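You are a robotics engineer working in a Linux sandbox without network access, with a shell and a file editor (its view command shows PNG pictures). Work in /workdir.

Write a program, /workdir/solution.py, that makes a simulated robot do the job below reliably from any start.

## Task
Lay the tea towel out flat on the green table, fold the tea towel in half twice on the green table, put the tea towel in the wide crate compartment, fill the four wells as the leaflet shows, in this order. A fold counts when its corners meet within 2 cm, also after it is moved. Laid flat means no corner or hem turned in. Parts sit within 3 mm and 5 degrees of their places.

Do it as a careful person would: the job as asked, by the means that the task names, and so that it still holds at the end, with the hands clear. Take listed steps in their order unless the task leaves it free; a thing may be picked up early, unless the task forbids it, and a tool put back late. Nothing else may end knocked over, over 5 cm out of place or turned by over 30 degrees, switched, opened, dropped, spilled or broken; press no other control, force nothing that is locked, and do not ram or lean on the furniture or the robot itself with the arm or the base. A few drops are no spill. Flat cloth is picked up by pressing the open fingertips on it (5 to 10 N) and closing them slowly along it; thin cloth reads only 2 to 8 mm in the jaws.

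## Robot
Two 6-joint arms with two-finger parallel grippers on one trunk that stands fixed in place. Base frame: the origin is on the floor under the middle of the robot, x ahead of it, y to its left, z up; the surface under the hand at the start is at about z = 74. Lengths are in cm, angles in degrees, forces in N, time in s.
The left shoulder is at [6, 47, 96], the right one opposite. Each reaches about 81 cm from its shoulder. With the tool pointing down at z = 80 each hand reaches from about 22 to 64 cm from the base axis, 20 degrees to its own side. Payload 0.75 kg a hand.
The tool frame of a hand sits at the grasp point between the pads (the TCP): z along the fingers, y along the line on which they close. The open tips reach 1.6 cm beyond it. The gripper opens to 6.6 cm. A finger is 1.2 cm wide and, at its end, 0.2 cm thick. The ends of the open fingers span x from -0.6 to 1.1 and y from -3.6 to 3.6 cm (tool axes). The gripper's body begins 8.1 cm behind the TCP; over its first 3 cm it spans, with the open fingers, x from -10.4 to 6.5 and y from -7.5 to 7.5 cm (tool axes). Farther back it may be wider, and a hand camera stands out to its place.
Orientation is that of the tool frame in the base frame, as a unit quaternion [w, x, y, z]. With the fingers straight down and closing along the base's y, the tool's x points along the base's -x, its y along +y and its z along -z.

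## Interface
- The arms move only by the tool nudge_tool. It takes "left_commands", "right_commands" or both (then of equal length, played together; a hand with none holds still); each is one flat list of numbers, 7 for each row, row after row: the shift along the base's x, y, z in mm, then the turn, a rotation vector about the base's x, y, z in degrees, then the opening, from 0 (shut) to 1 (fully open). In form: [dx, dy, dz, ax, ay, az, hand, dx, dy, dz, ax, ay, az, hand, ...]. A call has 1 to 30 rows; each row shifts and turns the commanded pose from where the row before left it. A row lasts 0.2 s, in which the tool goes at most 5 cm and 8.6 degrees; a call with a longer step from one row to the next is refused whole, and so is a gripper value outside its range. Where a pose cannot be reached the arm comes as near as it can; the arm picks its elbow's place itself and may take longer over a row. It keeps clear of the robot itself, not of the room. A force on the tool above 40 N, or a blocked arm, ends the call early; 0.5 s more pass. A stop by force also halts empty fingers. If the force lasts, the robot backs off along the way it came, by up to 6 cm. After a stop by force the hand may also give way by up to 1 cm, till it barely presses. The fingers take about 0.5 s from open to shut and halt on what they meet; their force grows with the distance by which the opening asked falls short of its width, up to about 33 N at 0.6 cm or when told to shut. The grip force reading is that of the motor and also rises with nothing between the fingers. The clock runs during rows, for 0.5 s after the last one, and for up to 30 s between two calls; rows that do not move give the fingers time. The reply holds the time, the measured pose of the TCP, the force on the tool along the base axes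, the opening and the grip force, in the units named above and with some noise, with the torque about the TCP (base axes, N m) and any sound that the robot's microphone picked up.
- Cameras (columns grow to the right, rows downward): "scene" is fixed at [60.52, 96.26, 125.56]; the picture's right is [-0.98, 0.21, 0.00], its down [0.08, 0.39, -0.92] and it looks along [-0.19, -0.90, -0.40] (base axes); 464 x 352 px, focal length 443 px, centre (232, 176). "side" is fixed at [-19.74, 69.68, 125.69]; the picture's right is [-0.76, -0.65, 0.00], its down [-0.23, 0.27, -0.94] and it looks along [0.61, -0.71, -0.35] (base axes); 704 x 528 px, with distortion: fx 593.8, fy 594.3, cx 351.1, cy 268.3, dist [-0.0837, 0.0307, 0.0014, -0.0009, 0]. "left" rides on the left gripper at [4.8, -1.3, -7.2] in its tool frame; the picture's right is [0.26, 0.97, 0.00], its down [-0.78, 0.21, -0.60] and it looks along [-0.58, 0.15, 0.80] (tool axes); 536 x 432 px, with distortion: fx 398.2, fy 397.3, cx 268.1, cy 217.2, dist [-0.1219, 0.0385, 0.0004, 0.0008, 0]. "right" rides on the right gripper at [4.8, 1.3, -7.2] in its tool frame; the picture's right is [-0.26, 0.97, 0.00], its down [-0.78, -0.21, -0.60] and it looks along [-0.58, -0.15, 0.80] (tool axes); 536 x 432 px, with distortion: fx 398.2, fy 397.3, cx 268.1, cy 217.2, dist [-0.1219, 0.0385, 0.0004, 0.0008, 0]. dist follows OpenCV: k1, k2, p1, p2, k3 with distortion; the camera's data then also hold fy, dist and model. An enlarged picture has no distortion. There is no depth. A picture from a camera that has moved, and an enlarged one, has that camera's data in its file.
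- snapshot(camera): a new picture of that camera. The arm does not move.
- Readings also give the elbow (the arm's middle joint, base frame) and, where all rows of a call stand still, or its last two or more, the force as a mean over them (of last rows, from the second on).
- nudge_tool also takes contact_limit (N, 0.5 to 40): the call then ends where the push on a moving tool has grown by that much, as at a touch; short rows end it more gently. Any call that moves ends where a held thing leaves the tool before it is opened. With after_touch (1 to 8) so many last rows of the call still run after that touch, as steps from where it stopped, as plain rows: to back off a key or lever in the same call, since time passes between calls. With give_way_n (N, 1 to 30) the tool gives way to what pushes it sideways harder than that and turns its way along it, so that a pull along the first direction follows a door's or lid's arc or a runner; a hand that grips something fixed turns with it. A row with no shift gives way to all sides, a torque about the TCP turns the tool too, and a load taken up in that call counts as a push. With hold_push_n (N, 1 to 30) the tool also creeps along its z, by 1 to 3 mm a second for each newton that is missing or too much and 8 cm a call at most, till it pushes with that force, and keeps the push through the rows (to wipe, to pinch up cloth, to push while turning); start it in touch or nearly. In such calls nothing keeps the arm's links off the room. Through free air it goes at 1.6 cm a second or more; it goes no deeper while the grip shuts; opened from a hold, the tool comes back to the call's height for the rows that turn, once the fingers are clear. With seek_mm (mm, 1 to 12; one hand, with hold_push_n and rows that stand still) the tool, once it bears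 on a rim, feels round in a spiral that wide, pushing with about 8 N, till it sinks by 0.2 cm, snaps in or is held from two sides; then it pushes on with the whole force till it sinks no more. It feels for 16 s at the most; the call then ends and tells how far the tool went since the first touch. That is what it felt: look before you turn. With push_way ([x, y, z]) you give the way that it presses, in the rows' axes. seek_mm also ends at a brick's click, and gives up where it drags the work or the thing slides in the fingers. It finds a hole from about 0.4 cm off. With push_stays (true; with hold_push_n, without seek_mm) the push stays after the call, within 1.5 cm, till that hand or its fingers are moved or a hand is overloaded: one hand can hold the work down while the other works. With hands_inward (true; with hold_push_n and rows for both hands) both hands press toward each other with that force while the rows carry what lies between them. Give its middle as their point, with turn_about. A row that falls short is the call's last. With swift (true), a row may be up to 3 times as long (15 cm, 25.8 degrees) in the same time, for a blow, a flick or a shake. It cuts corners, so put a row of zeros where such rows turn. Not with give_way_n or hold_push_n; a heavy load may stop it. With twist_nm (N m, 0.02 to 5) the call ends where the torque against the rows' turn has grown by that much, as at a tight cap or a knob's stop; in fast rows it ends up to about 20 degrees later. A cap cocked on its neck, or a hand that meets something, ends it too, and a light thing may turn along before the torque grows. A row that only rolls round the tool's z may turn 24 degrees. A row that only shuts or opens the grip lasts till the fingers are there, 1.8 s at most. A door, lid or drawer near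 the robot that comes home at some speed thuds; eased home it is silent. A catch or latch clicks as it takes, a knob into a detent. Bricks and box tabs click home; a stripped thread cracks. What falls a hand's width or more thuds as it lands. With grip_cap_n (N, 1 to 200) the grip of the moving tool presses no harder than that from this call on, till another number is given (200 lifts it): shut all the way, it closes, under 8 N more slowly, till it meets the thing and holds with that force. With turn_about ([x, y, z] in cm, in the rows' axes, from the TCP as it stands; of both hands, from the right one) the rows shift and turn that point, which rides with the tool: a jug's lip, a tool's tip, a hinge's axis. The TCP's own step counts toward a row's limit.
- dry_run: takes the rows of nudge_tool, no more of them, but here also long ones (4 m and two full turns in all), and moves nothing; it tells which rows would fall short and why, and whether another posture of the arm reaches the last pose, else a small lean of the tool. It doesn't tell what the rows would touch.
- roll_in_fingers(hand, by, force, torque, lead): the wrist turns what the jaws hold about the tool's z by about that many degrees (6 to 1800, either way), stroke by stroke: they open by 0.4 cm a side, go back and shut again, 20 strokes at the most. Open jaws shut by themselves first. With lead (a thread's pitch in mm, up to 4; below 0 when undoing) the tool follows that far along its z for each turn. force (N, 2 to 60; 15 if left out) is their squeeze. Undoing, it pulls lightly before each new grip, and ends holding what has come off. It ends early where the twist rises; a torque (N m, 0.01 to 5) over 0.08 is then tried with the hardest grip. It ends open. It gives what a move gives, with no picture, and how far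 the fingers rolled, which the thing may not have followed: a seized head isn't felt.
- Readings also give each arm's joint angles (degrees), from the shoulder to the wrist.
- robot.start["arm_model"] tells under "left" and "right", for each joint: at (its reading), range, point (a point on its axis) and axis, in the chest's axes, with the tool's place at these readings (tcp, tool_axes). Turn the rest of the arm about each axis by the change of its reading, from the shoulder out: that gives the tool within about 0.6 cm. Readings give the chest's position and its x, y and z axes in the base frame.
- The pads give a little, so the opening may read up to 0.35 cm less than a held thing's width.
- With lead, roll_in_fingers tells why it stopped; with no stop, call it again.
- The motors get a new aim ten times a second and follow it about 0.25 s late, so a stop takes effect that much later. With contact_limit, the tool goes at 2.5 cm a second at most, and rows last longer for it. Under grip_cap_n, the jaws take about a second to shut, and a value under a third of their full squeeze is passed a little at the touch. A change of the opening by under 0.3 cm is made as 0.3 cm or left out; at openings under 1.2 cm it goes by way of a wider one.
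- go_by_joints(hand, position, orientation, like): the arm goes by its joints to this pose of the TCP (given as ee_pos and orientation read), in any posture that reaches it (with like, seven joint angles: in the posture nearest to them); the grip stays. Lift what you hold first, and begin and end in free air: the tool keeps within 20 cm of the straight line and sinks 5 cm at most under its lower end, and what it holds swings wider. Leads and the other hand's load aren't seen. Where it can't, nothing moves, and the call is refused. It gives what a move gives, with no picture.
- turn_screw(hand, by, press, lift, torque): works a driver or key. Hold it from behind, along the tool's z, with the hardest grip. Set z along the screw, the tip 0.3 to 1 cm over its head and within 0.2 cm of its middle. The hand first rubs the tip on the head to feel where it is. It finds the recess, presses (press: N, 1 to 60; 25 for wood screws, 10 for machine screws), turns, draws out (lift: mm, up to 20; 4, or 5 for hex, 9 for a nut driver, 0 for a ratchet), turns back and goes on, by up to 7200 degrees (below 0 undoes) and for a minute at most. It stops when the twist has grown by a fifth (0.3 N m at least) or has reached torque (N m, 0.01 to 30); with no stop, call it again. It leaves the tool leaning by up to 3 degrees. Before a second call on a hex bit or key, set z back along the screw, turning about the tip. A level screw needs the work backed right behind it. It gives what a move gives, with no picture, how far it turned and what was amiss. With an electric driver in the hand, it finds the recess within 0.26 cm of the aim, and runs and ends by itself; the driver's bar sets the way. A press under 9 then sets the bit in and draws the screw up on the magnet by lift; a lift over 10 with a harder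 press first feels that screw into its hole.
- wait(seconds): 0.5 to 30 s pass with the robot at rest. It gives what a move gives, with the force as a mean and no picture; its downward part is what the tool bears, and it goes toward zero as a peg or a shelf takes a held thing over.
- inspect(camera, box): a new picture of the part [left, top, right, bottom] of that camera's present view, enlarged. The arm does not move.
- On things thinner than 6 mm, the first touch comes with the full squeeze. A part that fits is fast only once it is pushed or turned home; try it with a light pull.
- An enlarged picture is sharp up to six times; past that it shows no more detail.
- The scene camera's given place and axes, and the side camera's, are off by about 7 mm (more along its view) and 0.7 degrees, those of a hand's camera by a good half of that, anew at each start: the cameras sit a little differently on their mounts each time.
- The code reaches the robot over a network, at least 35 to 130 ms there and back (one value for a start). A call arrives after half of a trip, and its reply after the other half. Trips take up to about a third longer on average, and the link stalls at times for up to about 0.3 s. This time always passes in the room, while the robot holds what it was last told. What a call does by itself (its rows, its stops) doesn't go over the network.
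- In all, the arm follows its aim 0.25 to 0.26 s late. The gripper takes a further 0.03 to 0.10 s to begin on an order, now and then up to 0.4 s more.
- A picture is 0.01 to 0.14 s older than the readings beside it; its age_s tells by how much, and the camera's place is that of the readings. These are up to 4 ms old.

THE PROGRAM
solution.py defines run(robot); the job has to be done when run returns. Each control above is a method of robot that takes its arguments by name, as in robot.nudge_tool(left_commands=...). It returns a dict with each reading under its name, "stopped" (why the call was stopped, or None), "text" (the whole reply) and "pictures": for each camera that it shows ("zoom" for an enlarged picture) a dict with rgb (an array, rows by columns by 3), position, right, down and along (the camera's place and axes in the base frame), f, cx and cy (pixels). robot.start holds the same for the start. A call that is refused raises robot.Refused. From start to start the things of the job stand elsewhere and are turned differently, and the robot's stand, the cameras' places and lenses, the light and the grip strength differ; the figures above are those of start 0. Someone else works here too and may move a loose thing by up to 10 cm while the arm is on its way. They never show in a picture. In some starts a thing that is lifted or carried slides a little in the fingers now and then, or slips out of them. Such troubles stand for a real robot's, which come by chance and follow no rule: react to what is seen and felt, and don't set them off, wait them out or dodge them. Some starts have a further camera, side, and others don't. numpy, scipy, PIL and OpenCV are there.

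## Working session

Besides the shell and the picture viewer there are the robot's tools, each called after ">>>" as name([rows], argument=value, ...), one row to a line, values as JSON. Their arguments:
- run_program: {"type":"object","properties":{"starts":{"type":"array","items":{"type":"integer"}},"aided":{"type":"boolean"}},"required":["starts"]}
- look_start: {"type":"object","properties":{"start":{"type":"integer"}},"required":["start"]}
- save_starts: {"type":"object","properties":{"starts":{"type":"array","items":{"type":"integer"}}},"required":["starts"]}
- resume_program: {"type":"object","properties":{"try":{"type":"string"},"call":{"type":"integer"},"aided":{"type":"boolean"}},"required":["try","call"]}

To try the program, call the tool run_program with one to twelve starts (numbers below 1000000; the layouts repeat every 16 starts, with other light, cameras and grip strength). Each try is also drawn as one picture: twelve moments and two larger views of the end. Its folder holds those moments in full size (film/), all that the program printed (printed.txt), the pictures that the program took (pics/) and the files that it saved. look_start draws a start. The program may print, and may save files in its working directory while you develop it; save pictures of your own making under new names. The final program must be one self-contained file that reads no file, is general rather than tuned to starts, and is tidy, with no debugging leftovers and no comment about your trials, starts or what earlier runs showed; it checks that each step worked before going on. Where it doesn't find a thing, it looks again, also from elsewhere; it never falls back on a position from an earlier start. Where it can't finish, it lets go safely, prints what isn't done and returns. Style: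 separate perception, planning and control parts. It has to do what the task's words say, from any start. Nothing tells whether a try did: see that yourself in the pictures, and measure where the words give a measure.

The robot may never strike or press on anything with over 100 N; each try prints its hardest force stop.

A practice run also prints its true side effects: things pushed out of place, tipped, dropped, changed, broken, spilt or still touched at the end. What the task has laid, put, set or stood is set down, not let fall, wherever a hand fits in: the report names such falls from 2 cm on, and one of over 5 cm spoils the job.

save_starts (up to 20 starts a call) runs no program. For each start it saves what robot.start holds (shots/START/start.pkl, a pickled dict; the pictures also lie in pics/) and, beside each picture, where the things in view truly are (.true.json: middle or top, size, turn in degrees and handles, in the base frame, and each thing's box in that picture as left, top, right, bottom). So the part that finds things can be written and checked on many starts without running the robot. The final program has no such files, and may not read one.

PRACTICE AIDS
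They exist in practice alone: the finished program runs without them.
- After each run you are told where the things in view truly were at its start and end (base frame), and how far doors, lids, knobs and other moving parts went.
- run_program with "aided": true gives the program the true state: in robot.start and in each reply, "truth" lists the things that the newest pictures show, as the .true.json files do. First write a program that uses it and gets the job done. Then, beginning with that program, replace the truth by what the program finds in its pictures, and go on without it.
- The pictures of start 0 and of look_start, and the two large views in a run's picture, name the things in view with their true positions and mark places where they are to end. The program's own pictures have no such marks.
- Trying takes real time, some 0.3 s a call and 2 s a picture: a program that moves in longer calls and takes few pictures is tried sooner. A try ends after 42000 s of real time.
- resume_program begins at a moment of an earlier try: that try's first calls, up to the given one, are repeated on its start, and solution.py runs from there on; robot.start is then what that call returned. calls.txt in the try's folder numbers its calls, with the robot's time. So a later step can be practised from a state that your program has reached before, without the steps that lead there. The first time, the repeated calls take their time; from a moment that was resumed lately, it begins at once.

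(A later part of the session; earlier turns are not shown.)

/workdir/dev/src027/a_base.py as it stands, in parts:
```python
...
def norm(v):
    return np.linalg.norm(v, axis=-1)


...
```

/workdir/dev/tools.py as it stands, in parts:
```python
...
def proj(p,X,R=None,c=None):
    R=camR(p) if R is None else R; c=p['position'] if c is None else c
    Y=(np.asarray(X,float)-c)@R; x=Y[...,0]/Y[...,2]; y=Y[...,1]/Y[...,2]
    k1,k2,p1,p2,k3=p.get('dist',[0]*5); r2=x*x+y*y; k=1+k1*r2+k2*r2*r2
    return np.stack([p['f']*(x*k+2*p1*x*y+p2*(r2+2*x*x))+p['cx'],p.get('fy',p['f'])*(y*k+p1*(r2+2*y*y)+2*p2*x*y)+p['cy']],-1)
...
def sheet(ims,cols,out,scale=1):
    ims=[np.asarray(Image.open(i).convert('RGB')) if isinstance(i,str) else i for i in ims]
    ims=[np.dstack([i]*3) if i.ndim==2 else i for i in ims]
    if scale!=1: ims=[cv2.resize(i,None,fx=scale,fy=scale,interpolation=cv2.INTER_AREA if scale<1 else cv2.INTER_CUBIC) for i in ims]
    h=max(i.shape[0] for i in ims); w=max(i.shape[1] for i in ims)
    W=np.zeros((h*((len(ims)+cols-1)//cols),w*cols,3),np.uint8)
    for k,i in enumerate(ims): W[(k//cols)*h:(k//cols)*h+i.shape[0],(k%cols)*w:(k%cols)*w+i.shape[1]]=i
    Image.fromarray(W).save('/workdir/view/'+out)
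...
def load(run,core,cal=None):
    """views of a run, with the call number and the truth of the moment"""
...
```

```bash
cd /workdir/dev; cat tools.py; cat p8.py; cat k3.py; cat v27.py; cat log1.py; cat last.py; ls
```

```text
import pickle,json,glob,numpy as np,cv2
from PIL import Image
from scipy.spatial.transform import Rotation as Rot
def truth(s):
    seen={}
    for f in sorted(glob.glob(f'/workdir/shots/{s%16}/pics/*.true.json')):
        for t in json.load(open(f))['things']: seen[t['name']]=t
    return seen
def start(s): return pickle.load(open(f'/workdir/shots/{s}/start.pkl','rb'))
def camR(p): return np.array([p['right'],p['down'],p['along']]).T
def proj(p,X,R=None,c=None):
    R=camR(p) if R is None else R; c=p['position'] if c is None else c
    Y=(np.asarray(X,float)-c)@R; x=Y[...,0]/Y[...,2]; y=Y[...,1]/Y[...,2]
    k1,k2,p1,p2,k3=p.get('dist',[0]*5); r2=x*x+y*y; k=1+k1*r2+k2*r2*r2
    return np.stack([p['f']*(x*k+2*p1*x*y+p2*(r2+2*x*x))+p['cx'],p.get('fy',p['f'])*(y*k+p1*(r2+2*y*y)+2*p2*x*y)+p['cy']],-1)
def shape(t):
    a,b,h=np.array(t['size'])/2; n=t['name']
    th=np.linspace(0,2*np.pi,48)
    if n=='candle tin': P=[(a*np.cos(u),a*np.sin(u),z) for u in th for z in(-h,h)]
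    elif 'bottle' in n: P=[(r*np.cos(u),r*np.sin(u),z) for u in th for r,z in((a,-h),(a,1.0),(1.0,h))]
    else: P=[(x,y,z) for x in(-a,a) for y in(-b,b) for z in(-h,h)]
    return Rot.from_euler('z',t['yaw'],degrees=True).apply(P)+t['centre']
def sheet(ims,cols,out,scale=1):
    ims=[np.asarray(Image.open(i).convert('RGB')) if isinstance(i,str) else i for i in ims]
    ims=[np.dstack([i]*3) if i.ndim==2 else i for i in ims]
    if scale!=1: ims=[cv2.resize(i,None,fx=scale,fy=scale,interpolation=cv2.INTER_AREA if scale<1 else cv2.INTER_CUBIC) for i in ims]
    h=max(i.shape[0] for i in ims); w=max(i.shape[1] for i in ims)
    W=np.zeros((h*((len(ims)+cols-1)//cols),w*cols,3),np.uint8)
    for k,i in enumerate(ims): W[(k//cols)*h:(k//cols)*h+i.shape[0],(k%cols)*w:(k%cols)*w+i.shape[1]]=i
    Image.fromarray(W).save('/workdir/view/'+out)
np.set_printoptions(precision=2,suppress=True,linewidth=220)
def load(run,core,cal=None):
    """views of a run, with the call number and the truth of the moment"""
    import os
    L=pickle.load(open(f'/workdir/runs/{run}/log.pkl','rb')); st=L[0][2]
    s=int(run.split('start')[1].split('_')[0])
    if 'arm_model' not in st: st=start(s%16)
    arms={h:core.Arm(h,st) for h in core.HANDS}
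    f=f'/workdir/runs/{run}/cal.pkl'
    if not os.path.exists(f): f=f'/workdir/runs/005_start{s}/cal.pkl'
    for h,e in (cal or pickle.load(open(f,'rb'))).items(): arms[h].errors=e
    out=[]; last=L[0][2]; T={}
    for i,(n,kw,r) in enumerate(L):
        if 'left_ee_pos' in r: last=r
        T=dict(T,**{t['name']:t for t in r.get('truth',[])})
        if n=='snapshot' and kw['camera'] in core.HANDS:
            h=kw['camera']; v=core.View(r['pictures'][h],arms[h],np.array(last[h+'_joint angles'])[core.Arm.JOINTS],last[h+'_opening']); v.n=i; v.truth=T; out.append(v)
    return arms,out
def rect(v,z,x0,x1,y0,y1,res=.2):
    X,Y=np.meshgrid(np.arange(x1,x0,-res),np.arange(y1,y0,-res),indexing='ij')
    u=v.project(np.dstack([X,Y,np.full_like(X,z)])).astype(np.float32)
    return cv2.remap(v.rgb,u[...,0],u[...,1],cv2.INTER_LINEAR)
"""corners relative to the left fingertips through the pack"""
import sys,re,ast,numpy as np
np.set_printoptions(precision=1,suppress=True,linewidth=200)
run=sys.argv[1]
for s in sys.argv[2:]:
    L=open(f'/workdir/runs/{run}_start{s}/dev.txt').read().splitlines(); on=False
    for l in L:
        if 'STAGE pack' in l: on=True
        if not on: continue
        m=re.search(r'\] (taken|brought) l tip \[(.*?)\].* op (\S+)',l)
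        if m: tip=np.array(m.group(2).split(),float); op=m.group(3)
        if '] depth' in l: print(s,l.split('] ')[1][:10],end=' ')
        m=re.search(r'\[(\d+).*\] (brought|crate) open (\S+) top (\S+) (\[\[.*\]\])',l)
        if m: print(m.group(1),m.group(2)[:2],op,tip,*(np.array(ast.literal_eval(m.group(5)))-tip))
"""k3.py RUN start n0 n1 [start n0 n1..]: fixed camera pictures (cropped on the towel) and hand pictures in a call range"""
from tools import *
import sys
run=sys.argv[1]; A=sys.argv[3:]; cams=sys.argv[2].split(','); ims=[]
for s,a,b in zip(A[::3],A[1::3],A[2::3]):
    L=pickle.load(open(f'/workdir/runs/{run}_start{s}/log.pkl','rb'))
    for i in range(int(a),int(b)+1):
        n,kw,r=L[i]
        if n=='snapshot' and kw['camera'] in cams:
            p=r['pictures'][kw['camera']]; im=np.array(p['rgb'])
            if kw['camera'] in('scene','side'):
                T=[t for t in r['truth'] if t['name']=='tea towel'][0]; u=proj(p,T['centre']); w=p['f']*36/np.linalg.norm(np.array(T['centre'])-p['position'])
                M=np.array([[200/w,0,200-u[0]*200/w],[0,200/w,150-u[1]*200/w]]); im=cv2.warpAffine(im,M,(400,322),flags=cv2.INTER_CUBIC)
            else: im=cv2.resize(im,(400,322),interpolation=cv2.INTER_AREA)
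            cv2.putText(im,f'{s} {i} {kw["camera"]}',(5,20),0,.6,(255,255,0),2); ims.append(im)
sheet(ims,4,'a.png'); print(len(ims))
def variant(n):
    def late(limit):
        def check(*a):
            if TAP.t > limit: raise KeyboardInterrupt
        return check
    hook(TowelWork, 'choose_hem', late(720))
    hook(ItemWork, 'fill_well', late(780))
run = practice


# ---- logging for practice
job = run
def number(): return int(os.getcwd().split('start')[-1].split('_')[0])
TAP = None
NAMES = dict(zip(ITEMS, ('candle tin', 'wax melt bar', 'blue matchbox', 'small oil bottle')))
def say(*a): TAP.say(*a)
def fresh():
    TAP.snapshot(camera='scene'); return TAP.truth
def tw(tag, side=False):
    if side and 'side' in TAP.start['pictures']: TAP.snapshot(camera='side')
    T = fresh().get('tea towel')
    if T: say(tag, 'open', T['lies_open'], 'top', T['top_z'], T['own_corners'])
def ti(item, tag, pose=None):
    T = TAP.truth.get(NAMES[item])
    if T: say(tag, item.name, T['centre'], 'yaw', T['yaw'], 'tilt', T['tilt'], '' if pose is None else 'est err %s dyaw %.0f up %.0f' % (pose.p - T['centre'], wrap(heading(pose.R[:, 0]) - T['yaw'], 180), pose.R[2, 2]))
def hook(cls, name, before=None, after=None):
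    f = getattr(cls, name)
    def g(self, *a, **k):
        if before: before(self, *a)
        r = f(self, *a, **k)
        if after: after(self, r, *a)
        return r
    setattr(cls, name, g)
def fhook(name, after):
    f = globals()[name]
    def g(*a, **k):
        r = f(*a, **k); after(r, *a); return r
    globals()[name] = g
def fail(self, *a):
    Exception.__init__(self, *a); say('FAILURE', *a, [f.name for f in traceback.extract_stack()[-8:-1] if f.name != 'g'])
Failure.__init__ = fail
def rep(g, hands, tag):
    for h in hands:
        a, b = g.pose(h), g.target(h); say(tag, h[0], 'tip', tip_of(a), 'err', tip_of(a) - tip_of(b), 'op', g.opening(h), 'F', g.force(h))
def surveyed(s, r):
    pickle.dump({h: a.errors for h, a in s.rig.arms.items()}, open('cal.pkl', 'wb'))
    say('crate', s.crate.p, heading(s.crate.R[:, 0]), 'leaflet', s.leaflet.p, 'edges', s.layout.near_edge, s.layout.left_edge)
    for it in ITEMS: ti(it, 'found', s.places[it]) if s.places[it] else say('NOT FOUND', it.name)
hook(Scene, 'survey', after=surveyed)
hook(Scene, 'find_item', after=lambda s, r, it, *a: (fresh(), ti(it, 'refound', s.places[it])))
def seen(s, t, *a):
    say('seen', t.quad.corners.round(1).tolist(), 'L', t.quad.lengths, 'W', t.quad.widths, 'rag %.1f area %.0f' % (t.raggedness(), t.area)); tw('is', True)
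hook(Scene, 'see_towel', after=seen)
for cls, names in ((TowelWork, ('flatten', 'fold_lengthwise', 'fold_across', 'pack')), (ItemWork, ('clear_table', 'fill_well'))):
    for n in names: hook(cls, n, lambda s, *a, n=n: say('STAGE', n, *[getattr(x, 'name', 'again') for x in a]), lambda s, r, *a, n=n: say('DONE', n, *[getattr(x, 'name', 'again') for x in a]))
hook(TowelWork, 'choose_hem', after=lambda s, r, t, *a: say('hem', 'long' if r[0].long else 'short', r[0].side, [r[0].corners[h].p for h in HANDS], r[0].length, 'pull', r[1]))
hook(Rig, 'pinch', lambda g, P, *a: say('pinch', [(h[0], k.spot, round(k.yaw), k.pitch) for h, k in P.items()]), lambda g, r, P, *a: (rep(g, P, 'pinched'), [g.look(h) for h in P], tw('pinched')))
hook(Rig, 'let_go', lambda g, P, *a: (rep(g, P, 'held'), tw('held')))
hook(Rig, 'unpinch', lambda g, P, *a: (rep(g, P, 'held'), tw('held')) if list(P.values())[0].sweep else say('REPINCH', list(P)), lambda g, r, P, *a: ([g.look(h) for h in P], tw('ironed')) if list(P.values())[0].sweep else 0)
hook(Rig, 'gather', after=lambda g, r, P, *a: say('gathered', {h[0]: g.opening(h) for h in P}))
fhook('distance_to_table', lambda r, *a: say('margin', r))
hook(TowelWork, 'aim_by_stripe', after=lambda s, r, *a: say('stripe aim %.2f' % r, s.stripe))
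hook(Towel, 'fold_mismatch', after=lambda t, r, st: say('MISMATCH %.2f' % r, [np.array(t.fold_errors(h, st)) for h in HANDS], 'true', gaps()))
def gaps():
    C = np.array(fresh()['tea towel']['own_corners']); return np.array([norm(C[i] - C[j]) for i, j in ((0, 1), (3, 2), (0, 3), (1, 2), (0, 2), (1, 3))]).round(1)
def tc(tag):
    T = [t for k, t in fresh().items() if 'crate' in k and 'centre' in t][0]; say(tag, T['centre'], T.get('yaw'), T.get('tilt'))
hook(Scene, 'see_packet', after=lambda s, r, *a: say('PACKET', r, gaps()))
hook(Scene, 'see_overhang', after=lambda s, r, *a: say('edge', s.layout.left_edge, gaps()))
hook(TowelWork, 'move_crate', after=lambda s, r, xy: (say('CRATE goal', xy, 'seen', s.scene.crate.p), tc('crate is'), say('GAPS', gaps())))
hook(Rig, 'grip', after=lambda g, r, h, w: (say('web grip', r, g.opening(h)), g.look(h)) if w == WEB_WIDTH else 0)
hook(Rig, 'jaws', lambda g, W, *a: rep(g, W, 'dragged') if W.get('right') == WEB_WIDTH + 1.0 else 0)
hook(TowelWork, 'bring_end', after=lambda s, r, *a: (rep(s.rig, ['left'], 'brought'), tw('brought', True), say('GAPS', gaps())) if getattr(s, 'packing', 0) else 0)
hook(TowelWork, 'lay_in_crate', lambda s, *a: setattr(s, 'packing', 1), lambda s, r, *a: say('LAID', gaps()))
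hook(Rig, 'press', after=lambda g, r, P, *a: (say('level', r), rep(g, P, 'pressed')))
hook(TowelWork, 'trail', after=lambda s, r, *a: tw('trailed', True))
hook(TowelWork, 'take_overhang', after=lambda s, r, *a: (say('depth', a[0] - r.depth), rep(s.rig, ['left'], 'taken'), s.rig.look('left')))
hook(TowelWork, 'pack', after=lambda s, r: tw('packed', True))
fhook('towel_in_crate', lambda r, *a: (say('in crate', r), tw('crate', True)))
fhook('align_wells', lambda r, v, c, i: say('wells', r[0].p, heading(r[0].R[:, 0]), 'share %.2f' % r[1]))
hook(Item, 'stands_at', after=lambda it, r, v, p: (fresh(), say('seated?', r), ti(it, 'final')))
hook(ItemWork, 'pick', after=lambda s, r, h, it, grip: (ti(it, 'picked', r), rep(s.rig, [h], 'grip')))
hook(ItemWork, 'insert', after=lambda s, r, h, *a: (rep(s.rig, [h], 'down'), s.rig.look(h)))
def toolfor(s, r, h, it, grip, goal):
    say('held shift', relative(r, moved_by(goal, grip.tool)).p, turn_vector(relative(r, moved_by(goal, grip.tool)).R).round(1))
hook(ItemWork, 'tool_for', after=toolfor)
hook(ItemWork, 'bring', after=lambda s, r, h, grip, poses, speed, **k: rep(s.rig, [h], 'sunk') if speed == 4 else 0)
def settled(g, r, hands, tol=0, *a):
    if tol == 0.07:
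        g.look('right'); rep(g, hands, 'over well'); it = g.item; fresh(); ti(it, 'hover')
hook(Rig, 'settle', after=settled)
hook(ItemWork, 'transfer', lambda s, h, it, *a: setattr(s.rig, 'item', it), lambda s, r, h, it, g, goal, *a: ti(it, 'put %s' % r, goal) if fresh() else 0)
def go_on(name):
    f = getattr(TowelWork, name)
    def g(self):
        if getattr(self, 'broken', False): return
        try: f(self)
        except Failure:
            self.broken = True; say('TOWEL GIVEN UP in', name); self.rig.set_down_cloth()
    setattr(TowelWork, name, g)
def main(robot):
    global TAP
    TAP = robot; variant(number()); job(robot)
run = practice
a1.py
a2.py
a3.py
a4.py
a5.py
an1.py
an2.py
build.sh
c0.py
c1.py
c2.py
c3.py
c4.py
c5.py
c6.py
c7.py
c8.py
cals.py
cals2.py
cc.py
ch1.py
ch2.py
ch3.py
chain.py
cl.py
cl2.py
cl3.py
cl4.py
cl5.py
cl6.py
cl7.py
cl8.py
core.py
crop.py
d2.pkl
devkit.py
e1.py
e10.py
e11.py
e12.py
e13.py
e14.py
e15.py
e16.py
e17.py
e2.py
e3.py
e4.py
e5.py
e6.py
e7.py
e8.py
e9.py
ed.py
f_plan_old.py
fake.py
fv.py
fv2.py
g2.py
g_rig_old.py
gaps.py
h1.py
h9.pkl
heaps.pkl
hm.py
i1.py
i2.py
i3.py
i4.py
i5.py
i6.py
i6b.py
i7.py
j1.py
j2.py
j3.py
k1.py
k2.py
k3.py
k4.py
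k5.py
last.py
last.sh
lib0.py
log1.py
m1.py
m10.py
m2.py
m3.py
m4.py
m5.py
m6.py
m7.py
m8.py
m9.py
mkcal.py
mkheap.py
mkseen.py
model.py
n1.py
n2.py
n3.py
ov.py
p1.py
p2.py
p3.py
p4.py
p5.py
p6.py
p7.py
p8.py
q1.py
r1.py
r2.py
r3.py
r4.py
r5.py
res.py
sh.py
show.py
slips.py
src020
src024
src025
src026
src027
st.py
t0.py
t1.py
t10.py
t2.py
t3.py
t4.py
t5.py
t6.py
t7.py
t8.py
t9.py
tags.py
tools.py
v20.py
v24.py
v25.py
v26.py
v27.py
w1.py
w2.py
w3.py
w4.py
wall.sh
wlog.py
world.py
x1.py
x2.py
```

```bash
cd /workdir; cat src/a_base.py | sed -n 1,200p
```

```text
"""Flatten and fold a tea towel, lay it in the gift crate and fill the crate's four wells.

Lengths are in cm and angles in degrees, in the robot's base frame.  The file has five
parts: geometry, perception, planning, control, and the steps of the job.
"""
import contextlib
import itertools
import math
from collections import namedtuple
from functools import cached_property, partial

import cv2
import numpy as np
from scipy import ndimage
from scipy.optimize import least_squares
from scipy.spatial.transform import Rotation

HANDS = ("left", "right")
SIDE = {"left": 1, "right": -1}
TABLE_Z = 74.0
JAW_SPAN = 6.6
TIP_REACH = 1.6


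class Failure(Exception):
    """A step cannot be done."""


# ======================================================================================
# Geometry
# ======================================================================================

Pose = namedtuple("Pose", "p R")
UP = np.array([0.0, 0.0, 1.0])
TOOL_DOWN = np.diag([-1.0, 1.0, -1.0])


def unit(v):
    v = np.asarray(v, float)
    return v / (np.linalg.norm(v, axis=-1, keepdims=True) + 1e-12)


def norm(v):
    return np.linalg.norm(v, axis=-1)


def rot(axis, angle):
    """The turn about axis 0, 1 or 2."""
    c, s = math.cos(math.radians(angle)), math.sin(math.radians(angle))
    i, j = (axis + 1) % 3, (axis + 2) % 3
    R = np.eye(3)
    R[i, i], R[i, j], R[j, i], R[j, j] = c, -s, s, c
    return R


def turn_matrix(vector):
    return cv2.Rodrigues(np.radians(np.asarray(vector, float)))[0]


def turn_vector(R):
    return np.degrees(Rotation.from_matrix(R).as_rotvec())


def tool_axes(yaw=0.0, pitch=0.0, roll=0.0):
    """Fingers down and the camera facing along yaw; pitch leans the fingers that way."""
    return rot(2, yaw) @ rot(1, -pitch) @ rot(0, roll) @ TOOL_DOWN


def heading(v):
    return math.degrees(math.atan2(v[1], v[0]))


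def along(angle):
    return np.array([math.cos(math.radians(angle)), math.sin(math.radians(angle))])


def across(v):
    return np.stack([-v[..., 1], v[..., 0]], -1)


def wrap(angle, period=360.0):
    return (angle + period / 2) % period - period / 2


def at_height(xy, z):
    xy = np.asarray(xy, float)[..., :2]
    return np.concatenate([xy, np.broadcast_to(z, xy.shape[:-1])[..., None]], -1)


def blend(a, b, share):
    return Pose(a.p + (b.p - a.p) * share, turn_matrix(turn_vector(b.R @ a.R.T) * share) @ a.R)


def pose_gap(a, b, length, angle):
    """How many steps of that length and angle lie between two poses."""
    return max(norm(b.p - a.p) / length, norm(turn_vector(b.R @ a.R.T)) / angle)


def raised(pose, height):
    return Pose(pose.p + UP * height, pose.R)


def drawn_back(pose, way):
    return Pose(pose.p - pose.R[:, 2] * way, pose.R)


class Arm:
    """One arm's kinematics, and how its true posture differs from the motors' readings."""

    JOINTS = [0, 1, 3, 4, 5, 6]
    FLANGE_TO_TOOL = np.array([[0.0, 0.0, 1.0], [0.0, 1.0, 0.0], [-1.0, 0.0, 0.0]])
    UPPER, ELBOW_CRANK, FOREARM, HAND = 30.594, 11.31, 30.0, 19.97
    FRICTION = np.array([0.30, 0.25, 0.28, 0.14, 0.08, 0.30])
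    SOFTNESS = np.array([0.0, 0.18, 0.17, 1.1, 0.9, 0.0])
    # Joint offsets, the camera's turn and shift on its mount, and three joints' scale errors.
    ERROR_SPREAD = np.array([1.0, 1.0, 1.0, 2.5, 2.5, 2.5] + [0.35] * 3 + [0.3] * 3 + [0.25] * 3)

    def __init__(self, hand, start):
        model = start["arm_model"][hand]
        self.hand = hand
        self.shoulder = np.add(model["point"][1], np.round(start["chest position"], 1))
        self.sign = np.array([-1.0, 1, 1, -1, 1, -1]) if hand == "left" else np.ones(6)
        self.low, self.high = np.array(model["range"], float)[self.JOINTS].T
        self.errors = np.zeros(len(self.ERROR_SPREAD))

    def links(self, q):
        """The axes of waist, forearm, wrist and flange, and the places of elbow and wrist."""
        q = q * self.sign
        waist = rot(2, q[0])
        elbow = self.shoulder + waist @ rot(1, q[1] + self.ELBOW_CRANK)[:, 2] * self.UPPER
        forearm = waist @ rot(1, q[1] + q[2] - 90)
        wrist = forearm @ rot(0, q[3])
        flange = wrist @ rot(1, q[4]) @ rot(0, q[5])
        return waist, forearm, wrist, flange, elbow, elbow + forearm[:, 0] * self.FOREARM

    def forward(self, q):
        flange, _, wrist = self.links(q)[3:]
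        return Pose(wrist + flange[:, 0] * self.HAND, flange @ self.FLANGE_TO_TOOL)

    def inverse(self, pose, margin=0.0):
        """The elbow-up joint angles for a pose, or None if they lack this much room."""
        w = pose.p - pose.R[:, 2] * self.HAND - self.shoulder
        d = norm(w)
        if not 12.0 < d < self.UPPER + self.FOREARM - 0.02:
            return None
        lift = math.acos((self.UPPER ** 2 + d * d - self.FOREARM ** 2) / (2 * self.UPPER * d))
        bend = math.acos((self.UPPER ** 2 + self.FOREARM ** 2 - d * d) / (2 * self.UPPER * self.FOREARM))
        q1 = heading(w)
        q2 = math.degrees(math.atan2(math.hypot(w[0], w[1]), w[2]) - lift) - self.ELBOW_CRANK
        q3 = 180 - math.degrees(bend) + self.ELBOW_CRANK
        N = (rot(2, q1) @ rot(1, q2 + q3 - 90)).T @ pose.R @ self.FLANGE_TO_TOOL.T
        wrist = np.degrees([math.atan2(N[1, 0], -N[2, 0]), math.acos(np.clip(N[0, 0], -1, 1)),
                            math.atan2(N[0, 1], N[0, 2])])
        q = np.r_[q1, q2, q3, wrist] * self.sign
        return q if self.room(q) >= margin else None

    def room(self, q):
        """How far the joints are from their ends, a straight elbow and a straight wrist."""
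        return min((q - self.low).min(), (self.high - q).min(),
                   (q[2] - self.ELBOW_CRANK - 18) / 2, q[4] - 8)

    def offset(self, q, errors=None):
        """True joint angles less their readings."""
        errors = self.errors if errors is None else errors
        scale = np.zeros(6)
        scale[[1, 2, 4]] = errors[12:15] * np.radians(q[[1, 2, 4]] - [20, 80, 80])
        return errors[:6] + scale

    def rest_error(self, q, direction, push=0.0):
        """How far each joint stops from its aim after moving in the given direction."""
        sag = self.sag(q, push)
        return sag - direction * (self.FRICTION + 0.35 * abs(sag))

    def sag(self, q, push=0.0):
        """How far each joint bends from its aim, with the fingertips pushing down by so many N."""
        waist, forearm, wrist, flange, elbow, centre = self.links(q)
        masses = [((self.shoulder + elbow) / 2, 0.8), ((elbow + centre) / 2, 0.75),
                  (centre + flange[:, 0] * 8 + flange[:, 2] * 1.5, 0.7),
                  (centre + flange[:, 0] * (self.HAND + TIP_REACH), -push / 9.81)]
        axes = [(self.shoulder, waist[:, 1], 0), (elbow, waist[:, 1], 1),
                (centre, forearm[:, 0], 2), (centre, wrist[:, 1], 2)]
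        moments = [sum(kg * 0.0981 * ((c[0] - o[0]) * a[1] - (c[1] - o[1]) * a[0]) for c, kg in masses[i:])
                   for o, a, i in axes]
        return np.r_[0.0, moments, 0.0] * self.sign * self.SOFTNESS
```

```bash
cd /workdir/runs; for s in 160 168; do echo == $s; awk '/STAGE fold_across/{f=1} f' 027_start$s/dev.txt | cut -c1-230 | grep -v -e pressed -e level | head -42; done
```

```text
== 160
[198 280s 1490r] STAGE fold_across
[207 296s 1569r] seen [[31.1, 2.2], [47.5, 2.6], [45.9, 44.3], [29.6, 43.7]] L [41.78 41.6 ] W [16.34 16.35] rag 1.1 area 686
[209 296s 1572r] is open 0.51 top 75.4 [[31.4, 2.5, 74.1], [31.0, 3.5, 74.2], [30.2, 48.6, 73.7], [30.4, 47.9, 73.1]]
[210 296s 1573r] edge 45.39999999999873 [ 1.1  0.9 45.4 45.1 46.1 44.4]
[216 313s 1657r] depth 2.358868361523278
[216 313s 1657r] taken l tip [37.6  45.77 74.46] err [-0.1  -0.13  0.16] op 0.26 F [-0.9  0.  -2. ]
[229 335s 1846r] seen [[30.6, 11.9], [46.6, 12.3], [45.9, 35.2], [29.6, 35.0]] L [22.92 23.11] W [16.06 16.27] rag 0.4 area 377
[231 335s 1849r] is open 0.26 top 75.6 [[31.1, 12.6, 74.1], [30.8, 13.1, 74.2], [31.5, 12.6, 74.3], [31.8, 13.0, 74.5]]
[232 335s 1850r] PACKET 23.017520397400638 [0.6 0.5 0.9 0.9 0.4 1. ]
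[232 335s 1850r] DONE fold_across
[232 335s 1850r] STAGE pack
[244 362s 2001r] seen [[25.5, 8.3], [48.4, 7.6], [49.1, 23.9], [26.3, 24.6]] L [16.4  16.38] W [22.92 22.82] rag 1.0 area 374
[246 362s 2004r] is open 0.26 top 75.5 [[48.6, 8.4, 74.1], [48.1, 8.1, 74.2], [48.6, 8.8, 74.3], [48.3, 9.1, 74.6]]
[246 362s 2004r] FAILURE the towel does not lie evenly folded ['run', 'pack', 'turn_round', 'see_packet']
== 168
[351 505s 3182r] STAGE fold_across
[361 525s 3268r] seen [[31.7, -2.2], [47.5, -1.3], [45.9, 39.8], [30.1, 39.2]] L [41.21 41.51] W [15.8  15.77] rag 0.7 area 654
[363 525s 3270r] is open 0.5 top 75.8 [[30.6, 43.2, 72.5], [32.2, 42.9, 72.6], [33.2, -2.1, 74.1], [31.6, -1.7, 74.3]]
[364 525s 3270r] edge 40.89999999999873 [ 1.6  1.7 44.9 45.  45.4 44.6]
[369 538s 3310r] depth 2.414695728230832
[369 538s 3310r] taken l tip [38.1  41.52 74.28] err [ 0.14  0.12 -0.02] op 1.04 F [ 3.7  2.2 -6.6]
[382 562s 3481r] seen [[30.8, 12.3], [46.8, 12.9], [46.0, 35.1], [29.9, 35.4]] L [22.2  23.13] W [15.95 16.16] rag 0.9 area 370
[384 562s 3484r] is open 0.26 top 77.7 [[31.3, 12.5, 74.7], [32.6, 14.2, 74.8], [32.4, 12.4, 74.1], [30.9, 12.8, 74.1]]
[385 562s 3485r] PACKET 22.6666189238169 [2.1 1.6 0.8 1.9 1.3 2.3]
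[385 562s 3485r] DONE fold_across
[385 562s 3485r] STAGE pack
[397 589s 3612r] seen [[38.0, 4.1], [52.7, 11.4], [43.2, 31.2], [27.9, 24.6]] L [21.93 22.89] W [16.37 16.63] rag 0.8 area 375
[399 589s 3615r] is open 0.26 top 77.2 [[38.3, 4.4, 74.6], [39.7, 5.6, 75.2], [39.5, 4.8, 74.1], [37.9, 4.6, 74.1]]
[400 589s 3615r] PACKET 22.408101282898247 [1.9 1.6 0.7 1.4 1.4 2.3]
[411 607s 3687r] seen [[30.0, 21.6], [46.3, 22.1], [45.9, 39.5], [29.8, 39.2]] L [17.39 17.65] W [16.28 16.13] rag 0.5 area 287
[413 607s 3689r] is open 0.24 top 77.1 [[30.4, 21.8, 74.6], [32.0, 22.5, 75.2], [31.6, 21.7, 74.1], [30.1, 22.2, 74.1]]
[414 607s 3690r] edge 40.8999999999989 [1.8 1.6 0.7 1.4 1.3 2.2]
[416 611s 3698r] wells [ 47.31 -49.11  75.65] 0.16490297185605732 share 0.85
[422 620s 3718r] web grip True 4.28
[425 629s 3744r] dragged r tip [43.35 -7.01 75.69] err [-0.1  -0.46 -0.51] op 4.28 F [ -9.9 -11.5  -0.7]
[429 634s 3756r] wells [43.89  2.67 75.66] -0.10631546027766242 share 0.87
[429 634s 3756r] CRATE goal [44.  4.] seen [43.89  2.67 75.66]
[430 634s 3757r] crate is [43.9, 2.8, 75.8] -90.0 0
[431 634s 3757r] GAPS [1.8 1.6 0.7 1.4 1.3 2.2]
[438 649s 3795r] depth 2.8360341993167424
[438 649s 3795r] taken l tip [37.63 41.38 74.5 ] err [-0.15 -0.02  0.2 ] op 0.84 F [ 2.6  2.  -6.1]
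[440 654s 3828r] brought l tip [37.97 25.45 99.56] err [-0.12  0.05 -0.01] op 0.8 F [-6.8  5.9 -2.7]
[442 654s 3831r] brought open 0.13 top 101.9 [[38.9, 23.3, 74.1], [32.9, 24.7, 80.6], [32.8, 27.9, 78.8], [48.6, 34.1, 74.1]]
[443 654s 3832r] GAPS [ 8.8 18.  14.5  3.3  8.6 19.5]
[444 659s 3861r] brought l tip [51.28  6.06 95.52] err [-0.22 -0.09  0.05] op 0.24 F [ 1.8 -1.4  3.5]
[446 659s 3863r] brought open 0.14 top 97.8 [[47.2, 17.8, 74.6], [51.8, 11.8, 76.9], [53.0, 11.1, 75.7], [63.0, 8.9, 74.1]]
[447 659s 3864r] GAPS [ 7.9 10.2 18.1  1.7  8.9 11.7]
[448 661s 3878r] brought l tip [55.11  6.26 95.25] err [-0.19  0.11  0.08] op 0.24 F [-9.1  9.9 -2. ]
[450 661s 3881r] brought open 0.15 top 97.7 [[47.4, 18.6, 74.9], [56.0, 12.3, 76.9], [56.9, 11.5, 75.7], [63.1, 8.9, 74.1]]
[451 661s 3882r] GAPS [10.7  6.9 18.5  1.8 11.8  8.5]
[452 666s 3917r] brought l tip [36.12  6.36 75.41] err [-0.11  0.18  0.11] op 0.24 F [0.5 0.1 3.1]
[454 666s 3919r] brought open 0.24 top 80.9 [[47.2, 19.3, 78.8], [53.0, 12.7, 74.6], [54.8, 11.9, 74.6], [60.8, 2.2, 74.8]]
[455 666s 3920r] GAPS [ 9.7 11.4 22.2  2.  11.4 13.1]
[458 670s 3940r] LAID [ 9.8 11.3 22.2  1.8 11.4 12.8]
[462 674s 3948r] in crate [348.12000000000006, 6.600000000000001]
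[464 674s 3950r] crate open 0.25 top 81.1 [[47.1, 19.4, 78.6], [53.1, 12.7, 74.6], [54.8, 12.0, 74.6], [60.7, 2.4, 74.5]]
[466 678s 3958r] wells [43.9   2.68 75.65] -0.09646896459732772 share 0.86
```

```bash
cd /workdir/runs; for s in 160 162 163 164 165 166 167 168 171 173; do echo == $s; awk '/STAGE pack/{f=1} f' 027_start$s/dev.txt | cut -c1-200 | head -5 | tail -4; done; python3 - <<'E'
import pickle,numpy as np
np.set_printoptions(precision=1,suppress=True,linewidth=200)
for s,a,b in ((160,233,243),(168,386,396)):
    L=pickle.load(open(f'/workdir/runs/027_start{s}/log.pkl','rb'))
    for i in range(a,b):
        n,kw,r=L[i]
        if n=='nudge_tool': print(s,i,len(kw.get('left_commands',[]))//7,r['left_ee_pos'],r['left_joint angles'],r['left_force'],r['left_opening'],r['stopped'])
E
```

```text
== 160
[237 346s 1878r] level {'left': 0.14772666543912294}
[237 346s 1878r] pressed l tip [38.54 23.55 74.75] err [ 0.37 -0.05  0.15] op 5.98 F [-0.5  0.1  3.3]
[244 362s 2001r] seen [[25.5, 8.3], [48.4, 7.6], [49.1, 23.9], [26.3, 24.6]] L [16.4  16.38] W [22.92 22.82] rag 1.0 area 374
[246 362s 2004r] is open 0.26 top 75.5 [[48.6, 8.4, 74.1], [48.1, 8.1, 74.2], [48.6, 8.8, 74.3], [48.3, 9.1, 74.6]]
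== 162
[334 487s 2725r] level {'left': -0.09517126215627059}
[334 487s 2725r] pressed l tip [39.49 27.8  74.5 ] err [ 0.02  0.02 -0.1 ] op 6.0 F [ 2.4 -2.1  5.9]
[341 503s 2855r] seen [[31.2, 14.3], [47.7, 13.1], [48.5, 36.3], [32.8, 37.1]] L [23.2  22.83] W [16.53 15.73] rag 0.5 area 375
[343 503s 2858r] is open 0.26 top 76.7 [[47.9, 36.3, 74.1], [48.4, 35.7, 74.1], [47.9, 36.6, 74.8], [47.4, 36.3, 74.9]]
== 163
[243 366s 1967r] level {'left': -0.18030009861645624}
[243 366s 1967r] pressed l tip [37.64 29.32 74.42] err [-0.29  0.1  -0.18] op 5.99 F [-0.6 -1.   2.2]
[250 383s 2119r] seen [[31.0, 15.5], [47.1, 13.5], [49.1, 36.6], [33.7, 37.9]] L [23.14 22.59] W [16.18 15.52] rag 0.4 area 369
[252 383s 2122r] is open 0.26 top 76.5 [[49.2, 36.4, 74.1], [49.3, 35.4, 74.1], [49.1, 36.4, 74.8], [49.3, 34.8, 74.7]]
== 164
[236 353s 1937r] level {'left': -0.1609322313001087}
[236 353s 1937r] pressed l tip [37.93 23.56 74.44] err [-0.14 -0.11 -0.16] op 6.0 F [1.4 0.  4. ]
[243 370s 2067r] seen [[31.2, 5.1], [47.4, 3.5], [48.8, 26.2], [33.1, 28.0]] L [22.77 23.  ] W [16.29 15.86] rag 1.2 area 368
[245 370s 2069r] is open 0.26 top 76.0 [[48.7, 25.9, 74.1], [48.9, 25.4, 74.2], [49.2, 25.2, 74.2], [48.9, 25.4, 74.6]]
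== 165
[255 387s 2114r] level {'left': -0.1439345272360697}
[255 387s 2114r] pressed l tip [39.24 29.42 74.46] err [-0.29  0.12 -0.14] op 5.99 F [ 2.1 -1.5  3.5]
[262 404s 2250r] seen [[30.4, 15.7], [46.6, 14.0], [48.1, 37.3], [32.5, 38.3]] L [23.3  22.76] W [16.32 15.71] rag 0.5 area 375
[264 404s 2253r] is open 0.26 top 75.8 [[46.8, 37.0, 74.1], [47.0, 36.2, 74.2], [46.9, 37.0, 74.2], [47.1, 35.6, 74.9]]
== 166
[488 746s 5105r] level {'left': -0.19671148203259747}
[488 746s 5105r] pressed l tip [37.95 23.75 74.4 ] err [-0.24 -0.01 -0.2 ] op 6.0 F [-0.8  0.4  1.8]
[495 763s 5331r] seen [[31.0, 5.0], [47.1, 3.7], [48.6, 26.5], [32.4, 27.8]] L [22.84 22.85] W [16.22 16.32] rag 0.7 area 374
[497 763s 5334r] is open 0.26 top 75.8 [[47.5, 26.7, 74.1], [47.6, 26.1, 74.1], [47.8, 26.4, 74.6], [47.2, 24.9, 75.6]]
== 167
[204 305s 1599r] level {'left': -0.18579150287524726}
[204 305s 1599r] pressed l tip [37.58 23.51 74.42] err [-0.05  0.04 -0.18] op 6.0 F [ 1.4 -0.9  3. ]
[211 321s 1740r] seen [[30.6, 6.8], [46.5, 4.4], [49.0, 27.0], [33.3, 29.2]] L [22.7  22.62] W [16.13 15.83] rag 0.6 area 367
[213 321s 1743r] is open 0.26 top 75.6 [[49.3, 26.8, 74.1], [49.5, 26.5, 74.4], [49.5, 26.5, 74.8], [49.0, 26.2, 75.4]]
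== 168
[390 572s 3519r] level {'left': -0.07929098550036429}
[390 572s 3519r] pressed l tip [38.31 23.59 74.52] err [-0.06 -0.31 -0.08] op 6.0 F [-4.5  3.7  3.2]
[397 589s 3612r] seen [[38.0, 4.1], [52.7, 11.4], [43.2, 31.2], [27.9, 24.6]] L [21.93 22.89] W [16.37 16.63] rag 0.8 area 375
[399 589s 3615r] is open 0.26 top 77.2 [[38.3, 4.4, 74.6], [39.7, 5.6, 75.2], [39.5, 4.8, 74.1], [37.9, 4.6, 74.1]]
== 171
[246 348s 1787r] level {'left': -0.036544934305055676}
[246 348s 1787r] pressed l tip [38.42 23.78 74.56] err [-0.08 -0.01 -0.04] op 5.98 F [-2.1  1.2  6. ]
[253 364s 1925r] seen [[31.3, 5.0], [47.4, 3.7], [48.5, 26.6], [32.8, 27.8]] L [22.9  22.86] W [16.18 15.79] rag 1.2 area 371
[255 364s 1928r] is open 0.26 top 76.3 [[47.5, 27.1, 74.1], [48.0, 26.6, 74.1], [47.4, 26.2, 74.8], [47.1, 26.5, 74.9]]
== 173
[269 398s 2156r] level {'left': -0.1744240537792905}
[269 398s 2156r] pressed l tip [38.2  23.8  74.42] err [-0.01  0.04 -0.18] op 6.0 F [-4.   1.5  3. ]
[274 413s 2249r] seen [[33.3, 0.4], [49.4, -1.0], [50.5, 22.4], [35.4, 23.1]] L [23.4  22.72] W [16.23 15.17] rag 1.0 area 371
[276 413s 2251r] is open 0.26 top 77.1 [[49.9, 21.8, 74.1], [50.2, 20.4, 75.0], [49.1, 22.3, 74.4], [48.5, 21.9, 75.4]]
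160 233 20 [38.05, 23.39, 78.65] [37.8, 26.6, 0.0, 109.3, -4.1, 43.7, -94.5] [1.8, -0.6, 2.1] 5.98 None
160 234 3 [37.97, 23.39, 77.13] [37.8, 28.7, 0.0, 109.6, -4.3, 41.4, -94.4] [1.6, -0.4, 3.4] 5.98 None
160 235 2 [38.03, 23.52, 77.07] [37.3, 28.7, 0.0, 109.7, -3.2, 41.1, -95.3] [-0.2, -0.4, 2.0] 5.98 None
160 236 2 [38.28, 23.6, 77.3] [37.1, 28.7, 0.0, 109.1, -3.7, 42.0, -95.2] [-5.4, 3.2, 1.8] 5.98 None
160 237 6 [38.56, 23.46, 76.17] [37.1, 30.3, 0.0, 109.1, -3.9, 39.7, -95.0] [-0.5, 0.1, 3.3] 5.98 None
160 238 30 [40.25, 17.55, 75.97] [41.9, 37.6, 0.0, 94.7, -3.7, 47.8, 53.7] [-5.7, 5.5, 3.9] 5.98 None
160 239 8 [40.47, 16.01, 76.01] [43.1, 39.2, 0.0, 91.3, -3.5, 49.6, 88.6] [-6.5, 7.9, 3.4] 5.98 None
160 240 2 [40.64, 15.99, 79.26] [43.1, 35.4, 0.0, 91.0, -3.6, 53.3, 88.8] [-0.8, 0.7, -5.0] 5.98 None
160 241 19 [37.46, 12.93, 100.88] [47.6, 42.7, 0.0, 37.3, -0.9, 123.3, 5.5] [-12.4, 13.8, -5.2] 6.58 None
168 386 21 [38.04, 23.48, 79.14] [36.3, 25.7, 0.0, 109.5, -0.1, 44.0, -94.1] [1.2, -0.5, 1.7] 6.0 None
168 387 3 [38.03, 23.5, 77.61] [36.3, 27.8, 0.0, 109.8, -0.1, 41.6, -94.2] [1.2, -1.1, 2.9] 6.0 None
168 388 2 [38.34, 23.73, 77.54] [35.8, 28.0, 0.0, 109.7, -0.2, 41.3, -93.7] [-5.0, 4.6, 3.4] 6.0 None
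168 389 2 [38.22, 23.25, 77.58] [36.5, 28.1, 0.0, 109.3, -0.3, 41.5, -93.7] [-3.3, 3.3, 1.4] 6.0 None
168 390 6 [38.22, 23.2, 76.29] [36.5, 30.1, 0.0, 109.0, -0.1, 40.2, -94.3] [-4.5, 3.7, 3.2] 6.0 None
168 391 30 [41.25, 13.35, 76.14] [43.8, 42.2, 0.0, 84.9, -0.5, 52.2, 58.0] [-5.8, 6.6, 3.6] 6.0 None
168 392 8 [41.9, 11.11, 76.25] [45.1, 45.6, 0.0, 77.9, -0.4, 56.1, 92.9] [-6.6, 8.5, 2.7] 6.0 None
168 393 2 [42.16, 10.87, 79.61] [45.2, 42.2, 0.0, 76.9, -0.5, 59.9, 93.0] [1.5, -0.9, -4.1] 6.0 None
168 394 23 [37.25, 11.76, 101.45] [51.7, 38.8, 0.0, 42.3, -8.7, 116.4, -21.7] [-8.9, 12.6, -4.4] 6.6 None
```

```bash
cd /workdir/dev; python3 k3.py 027 left,scene 160 227 231 160 241 246 168 380 384 168 394 399
```

```text
12
```

View /workdir/view/a.png

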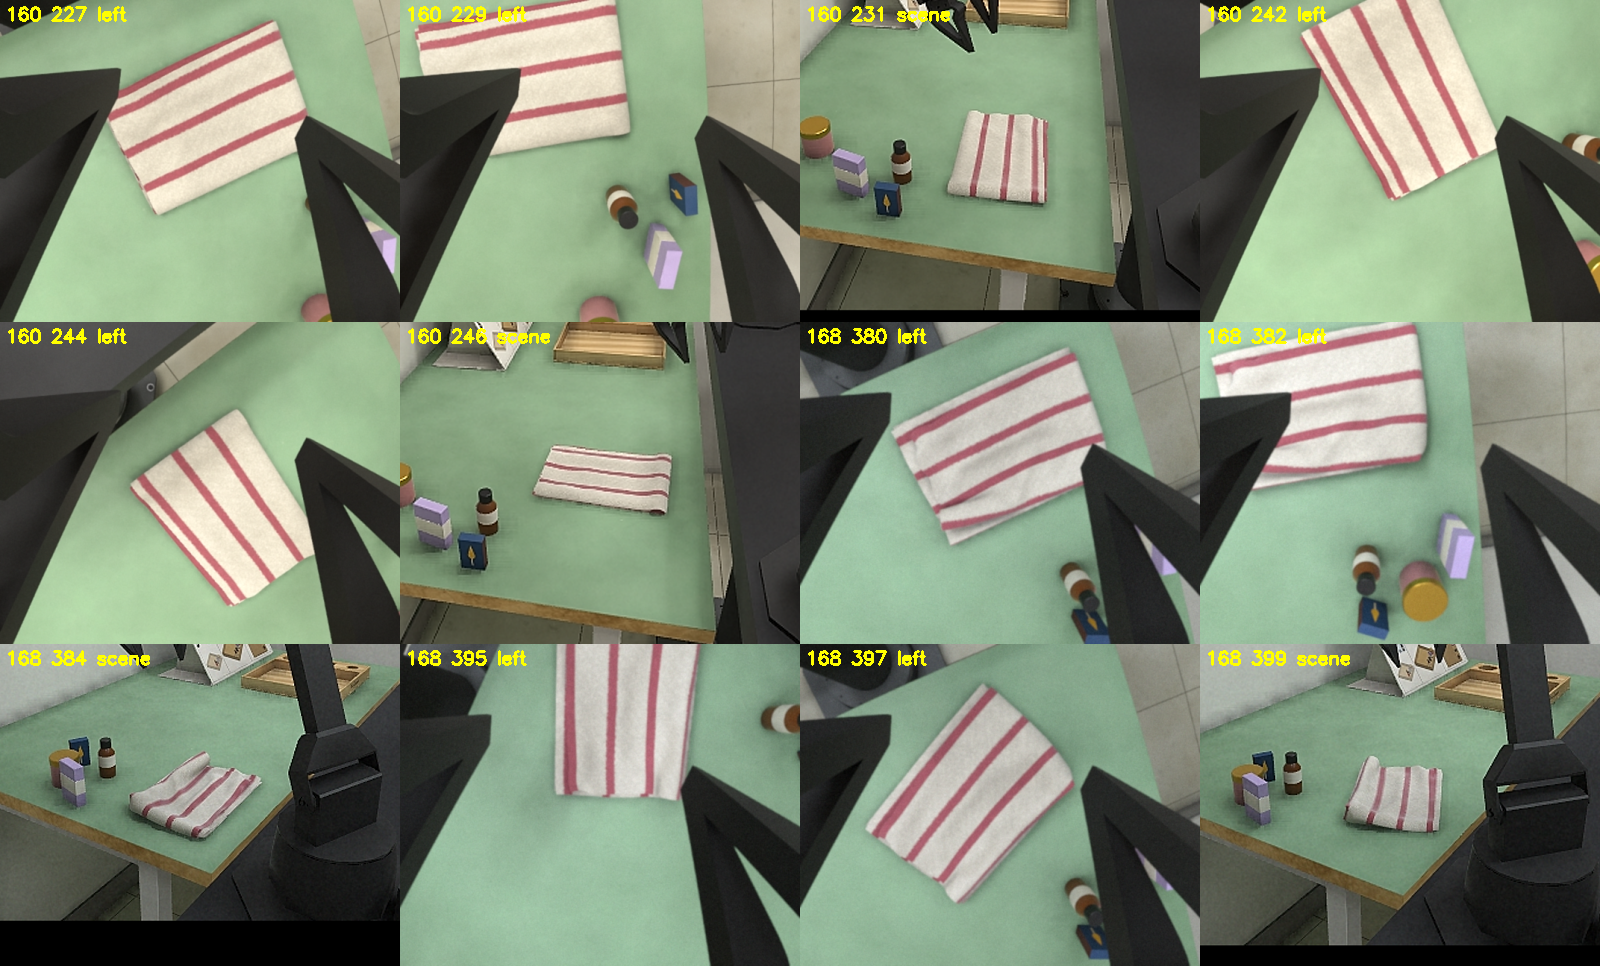

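```bash
cd /workdir/dev; python3 p8.py 027 163 165 173 162 167 | cut -c1-170
```

```text
163 depth 2.42 294 br 0.41 [ 37.7  40.3 100.3] [7.9 1.3 2.3] [8.  1.4 0.6] [8.2 0.5 2.7] [8.5 0.5 0.9]
298 br 0.41 [50.4  6.2 96.2] [-3.3 -6.5 -0. ] [-2.2 -7.  -1.1] [-4.4 -5.2 -0.9] [-4.7 -2.9 -4.2]
302 br 0.41 [54.1  6.2 96. ] [-3.2 -6.7  0.1] [-2.3 -6.9 -1.2] [-4.4 -5.2 -0.9] [-4.6 -3.3 -4.1]
306 br 0.38 [34.4  6.  75.8] [-2.  -7.1  0.8] [-0.8 -7.1  0. ] [-3.6 -3.6 -0.4] [-2.8 -3.9 -1.1]
316 cr 0.38 [34.4  6.  75.8] [-2.3 -7.  -0.4] [-1.3 -7.1 -0.6] [-3.7 -2.6 -1.2] [-2.8 -4.5 -1.2]
165 depth 2.33 307 br 0.4 [ 37.9  40.1 100.6] [3.8 5.4 1.8] [ 4.   5.1 -0. ] [6.4 1.8 2. ] [7.1 0.6 0.4]
311 br 0.4 [50.6  6.3 96.5] [-3.2 -6.8  0.8] [-3.1 -7.1 -0.6] [-3.5 -7.2  0.9] [-4.2 -7.  -1.2]
315 br 0.4 [54.2  6.6 96.3] [-3.5 -6.8  0.5] [-3.3 -7.  -0.8] [-3.8 -7.1  0.6] [-5.2 -5.2 -3.3]
319 br 0.44 [34.5  6.2 76. ] [-2.8 -6.9  0.6] [-2.1 -7.1 -0.4] [-3.9 -6.  -0.8] [-3.6 -3.8 -1.4]
329 cr 0.44 [34.5  6.2 76. ] [-2.7 -7.  -1. ] [-1.9 -7.3 -1.3] [-3.4 -7.2 -1. ] [-3.7 -4.3 -1.4]
173 depth 2.65 321 br 0.38 [ 37.8  25.4 100.3] [7.  0.8 2. ] [ 7.  -0.4 -0.5] [ 6.5 -0.2  2.7] [ 5.8 -1.2  2.3]
325 br 0.38 [52.6  6.4 96.3] [-3.1 -6.2  0.3] [-2.2 -5.8 -2.2] [-3.9 -5.5 -0. ] [-3.9 -4.1 -0.6]
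329 br 0.38 [56.3  6.3 96.1] [-3.2 -6.2  0.2] [-2.3 -5.8 -2.3] [-4.  -5.5 -0.1] [-4.  -4.  -0.7]
333 br 0.46 [36.6  6.4 75.9] [-1.8 -6.8  0.7] [-0.3 -7.1 -1.2] [-2.5 -6.3  0.7] [-3.  -0.2  0.4]
343 cr 0.46 [36.6  6.4 75.9] [-1.8 -7.2 -0.5] [-0.1 -7.7 -1.3] [-2.7 -6.7 -0.8] [-3.2 -0.3 -1.3]
162 depth 2.91 384 br 0.38 [ 38.1  40.  100.1] [7.3 1.  2.2] [7.8 1.4 1.6] [7.7 0.4 2.8] [7.3 0.2 2.2]
388 br 0.35 [50.   6.5 96.1] [-4.2 -4.9 -0.7] [-4.8 -4.9 -2.1] [-5.8 -3.5 -1.7] [-5.4 -3.4 -2. ]
392 br 0.35 [53.6  6.4 95.7] [-4.  -5.2 -0.6] [-4.7 -5.  -2.1] [-5.7 -3.5 -1.7] [-5.3 -3.4 -2. ]
396 br 0.4 [34.3  6.4 75.9] [-1.7 -7.2  1.6] [-1.8 -7.6  0.5] [-3.2 -7.   0.5] [-3.1 -6.5  0.3]
406 cr 0.4 [34.3  6.4 75.9] [-2.3 -7.2 -0.4] [-2.  -7.8 -0.3] [-3.5 -7.2 -1.2] [-3.4 -6.7 -1.3]
167 depth 2.67 254 br 0.38 [ 38.   30.6 100. ] [2.6 6.1 1. ] [3.  5.6 0.4] [7.  3.6 1.8] [ 6.7  1.8 -0.1]
258 br 0.38 [49.8  6.5 95.8] [-2.9 -7.2  0.8] [-2.8 -7.6  0.1] [-6.2 -3.7 -1.8] [-5.1 -2.1 -3.7]
262 br 0.38 [53.5  6.4 95.5] [-3.7 -6.2 -0.1] [-3.7 -6.7 -0.9] [-6.2 -3.8 -1.4] [-5.  -2.4 -3.7]
266 br 0.42 [34.2  6.3 75.7] [-1.9 -7.4  1.5] [-2.4 -7.4  0.6] [-2.8 -7.8  0.5] [-2.6 -7.3 -0.3]
276 cr 0.42 [34.2  6.3 75.7] [-2.4 -7.8 -0.1] [-2.6 -7.8 -0.2] [-3.  -8.  -0.4] [-2.7 -7.5 -1.1]
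```

```bash
cd /workdir/dev; cat > k6.py <<'E'
"""k6.py RUN halfwidth start n0 n1 ...: fixed camera pictures, cropped tight on the towel"""
from tools import *
import sys
run=sys.argv[1]; A=sys.argv[4:]; hw=float(sys.argv[2]); cams=sys.argv[3].split(','); ims=[]
for s,a,b in zip(A[::3],A[1::3],A[2::3]):
    L=pickle.load(open(glob.glob(f'/workdir/runs/{run}_start{s}*/log.pkl')[0],'rb'))
    for i in range(int(a),min(int(b)+1,len(L))):
        n,kw,r=L[i]
        if n=='snapshot' and kw['camera'] in cams:
            p=r['pictures'][kw['camera']]; im=np.array(p['rgb'])
            T=[t for t in r['truth'] if t['name']=='tea towel']
            if not T: continue
            T=T[0]; u=proj(p,T['centre']); w=p['f']*hw/np.linalg.norm(np.array(T['centre'])-p['position'])
            M=np.array([[160/w,0,160-u[0]*160/w],[0,160/w,160-u[1]*160/w]]); im=cv2.warpAffine(im,M,(320,320),flags=cv2.INTER_CUBIC)
            for k,c in enumerate(T['own_corners']):
                q=M@np.r_[proj(p,c),1]; cv2.circle(im,(int(q[0]),int(q[1])),2,[(255,0,0),(0,160,0),(0,0,255),(255,0,255)][k],-1)
            cv2.putText(im,f'{s} {i} {kw["camera"]}',(5,20),0,.6,(255,255,0),2); ims.append(im)
sheet(ims,5,'a.png'); print(len(ims))
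E
python3 k6.py 027 18 scene 163 292 316 165 305 329 167 252 276
```

```text
30
```

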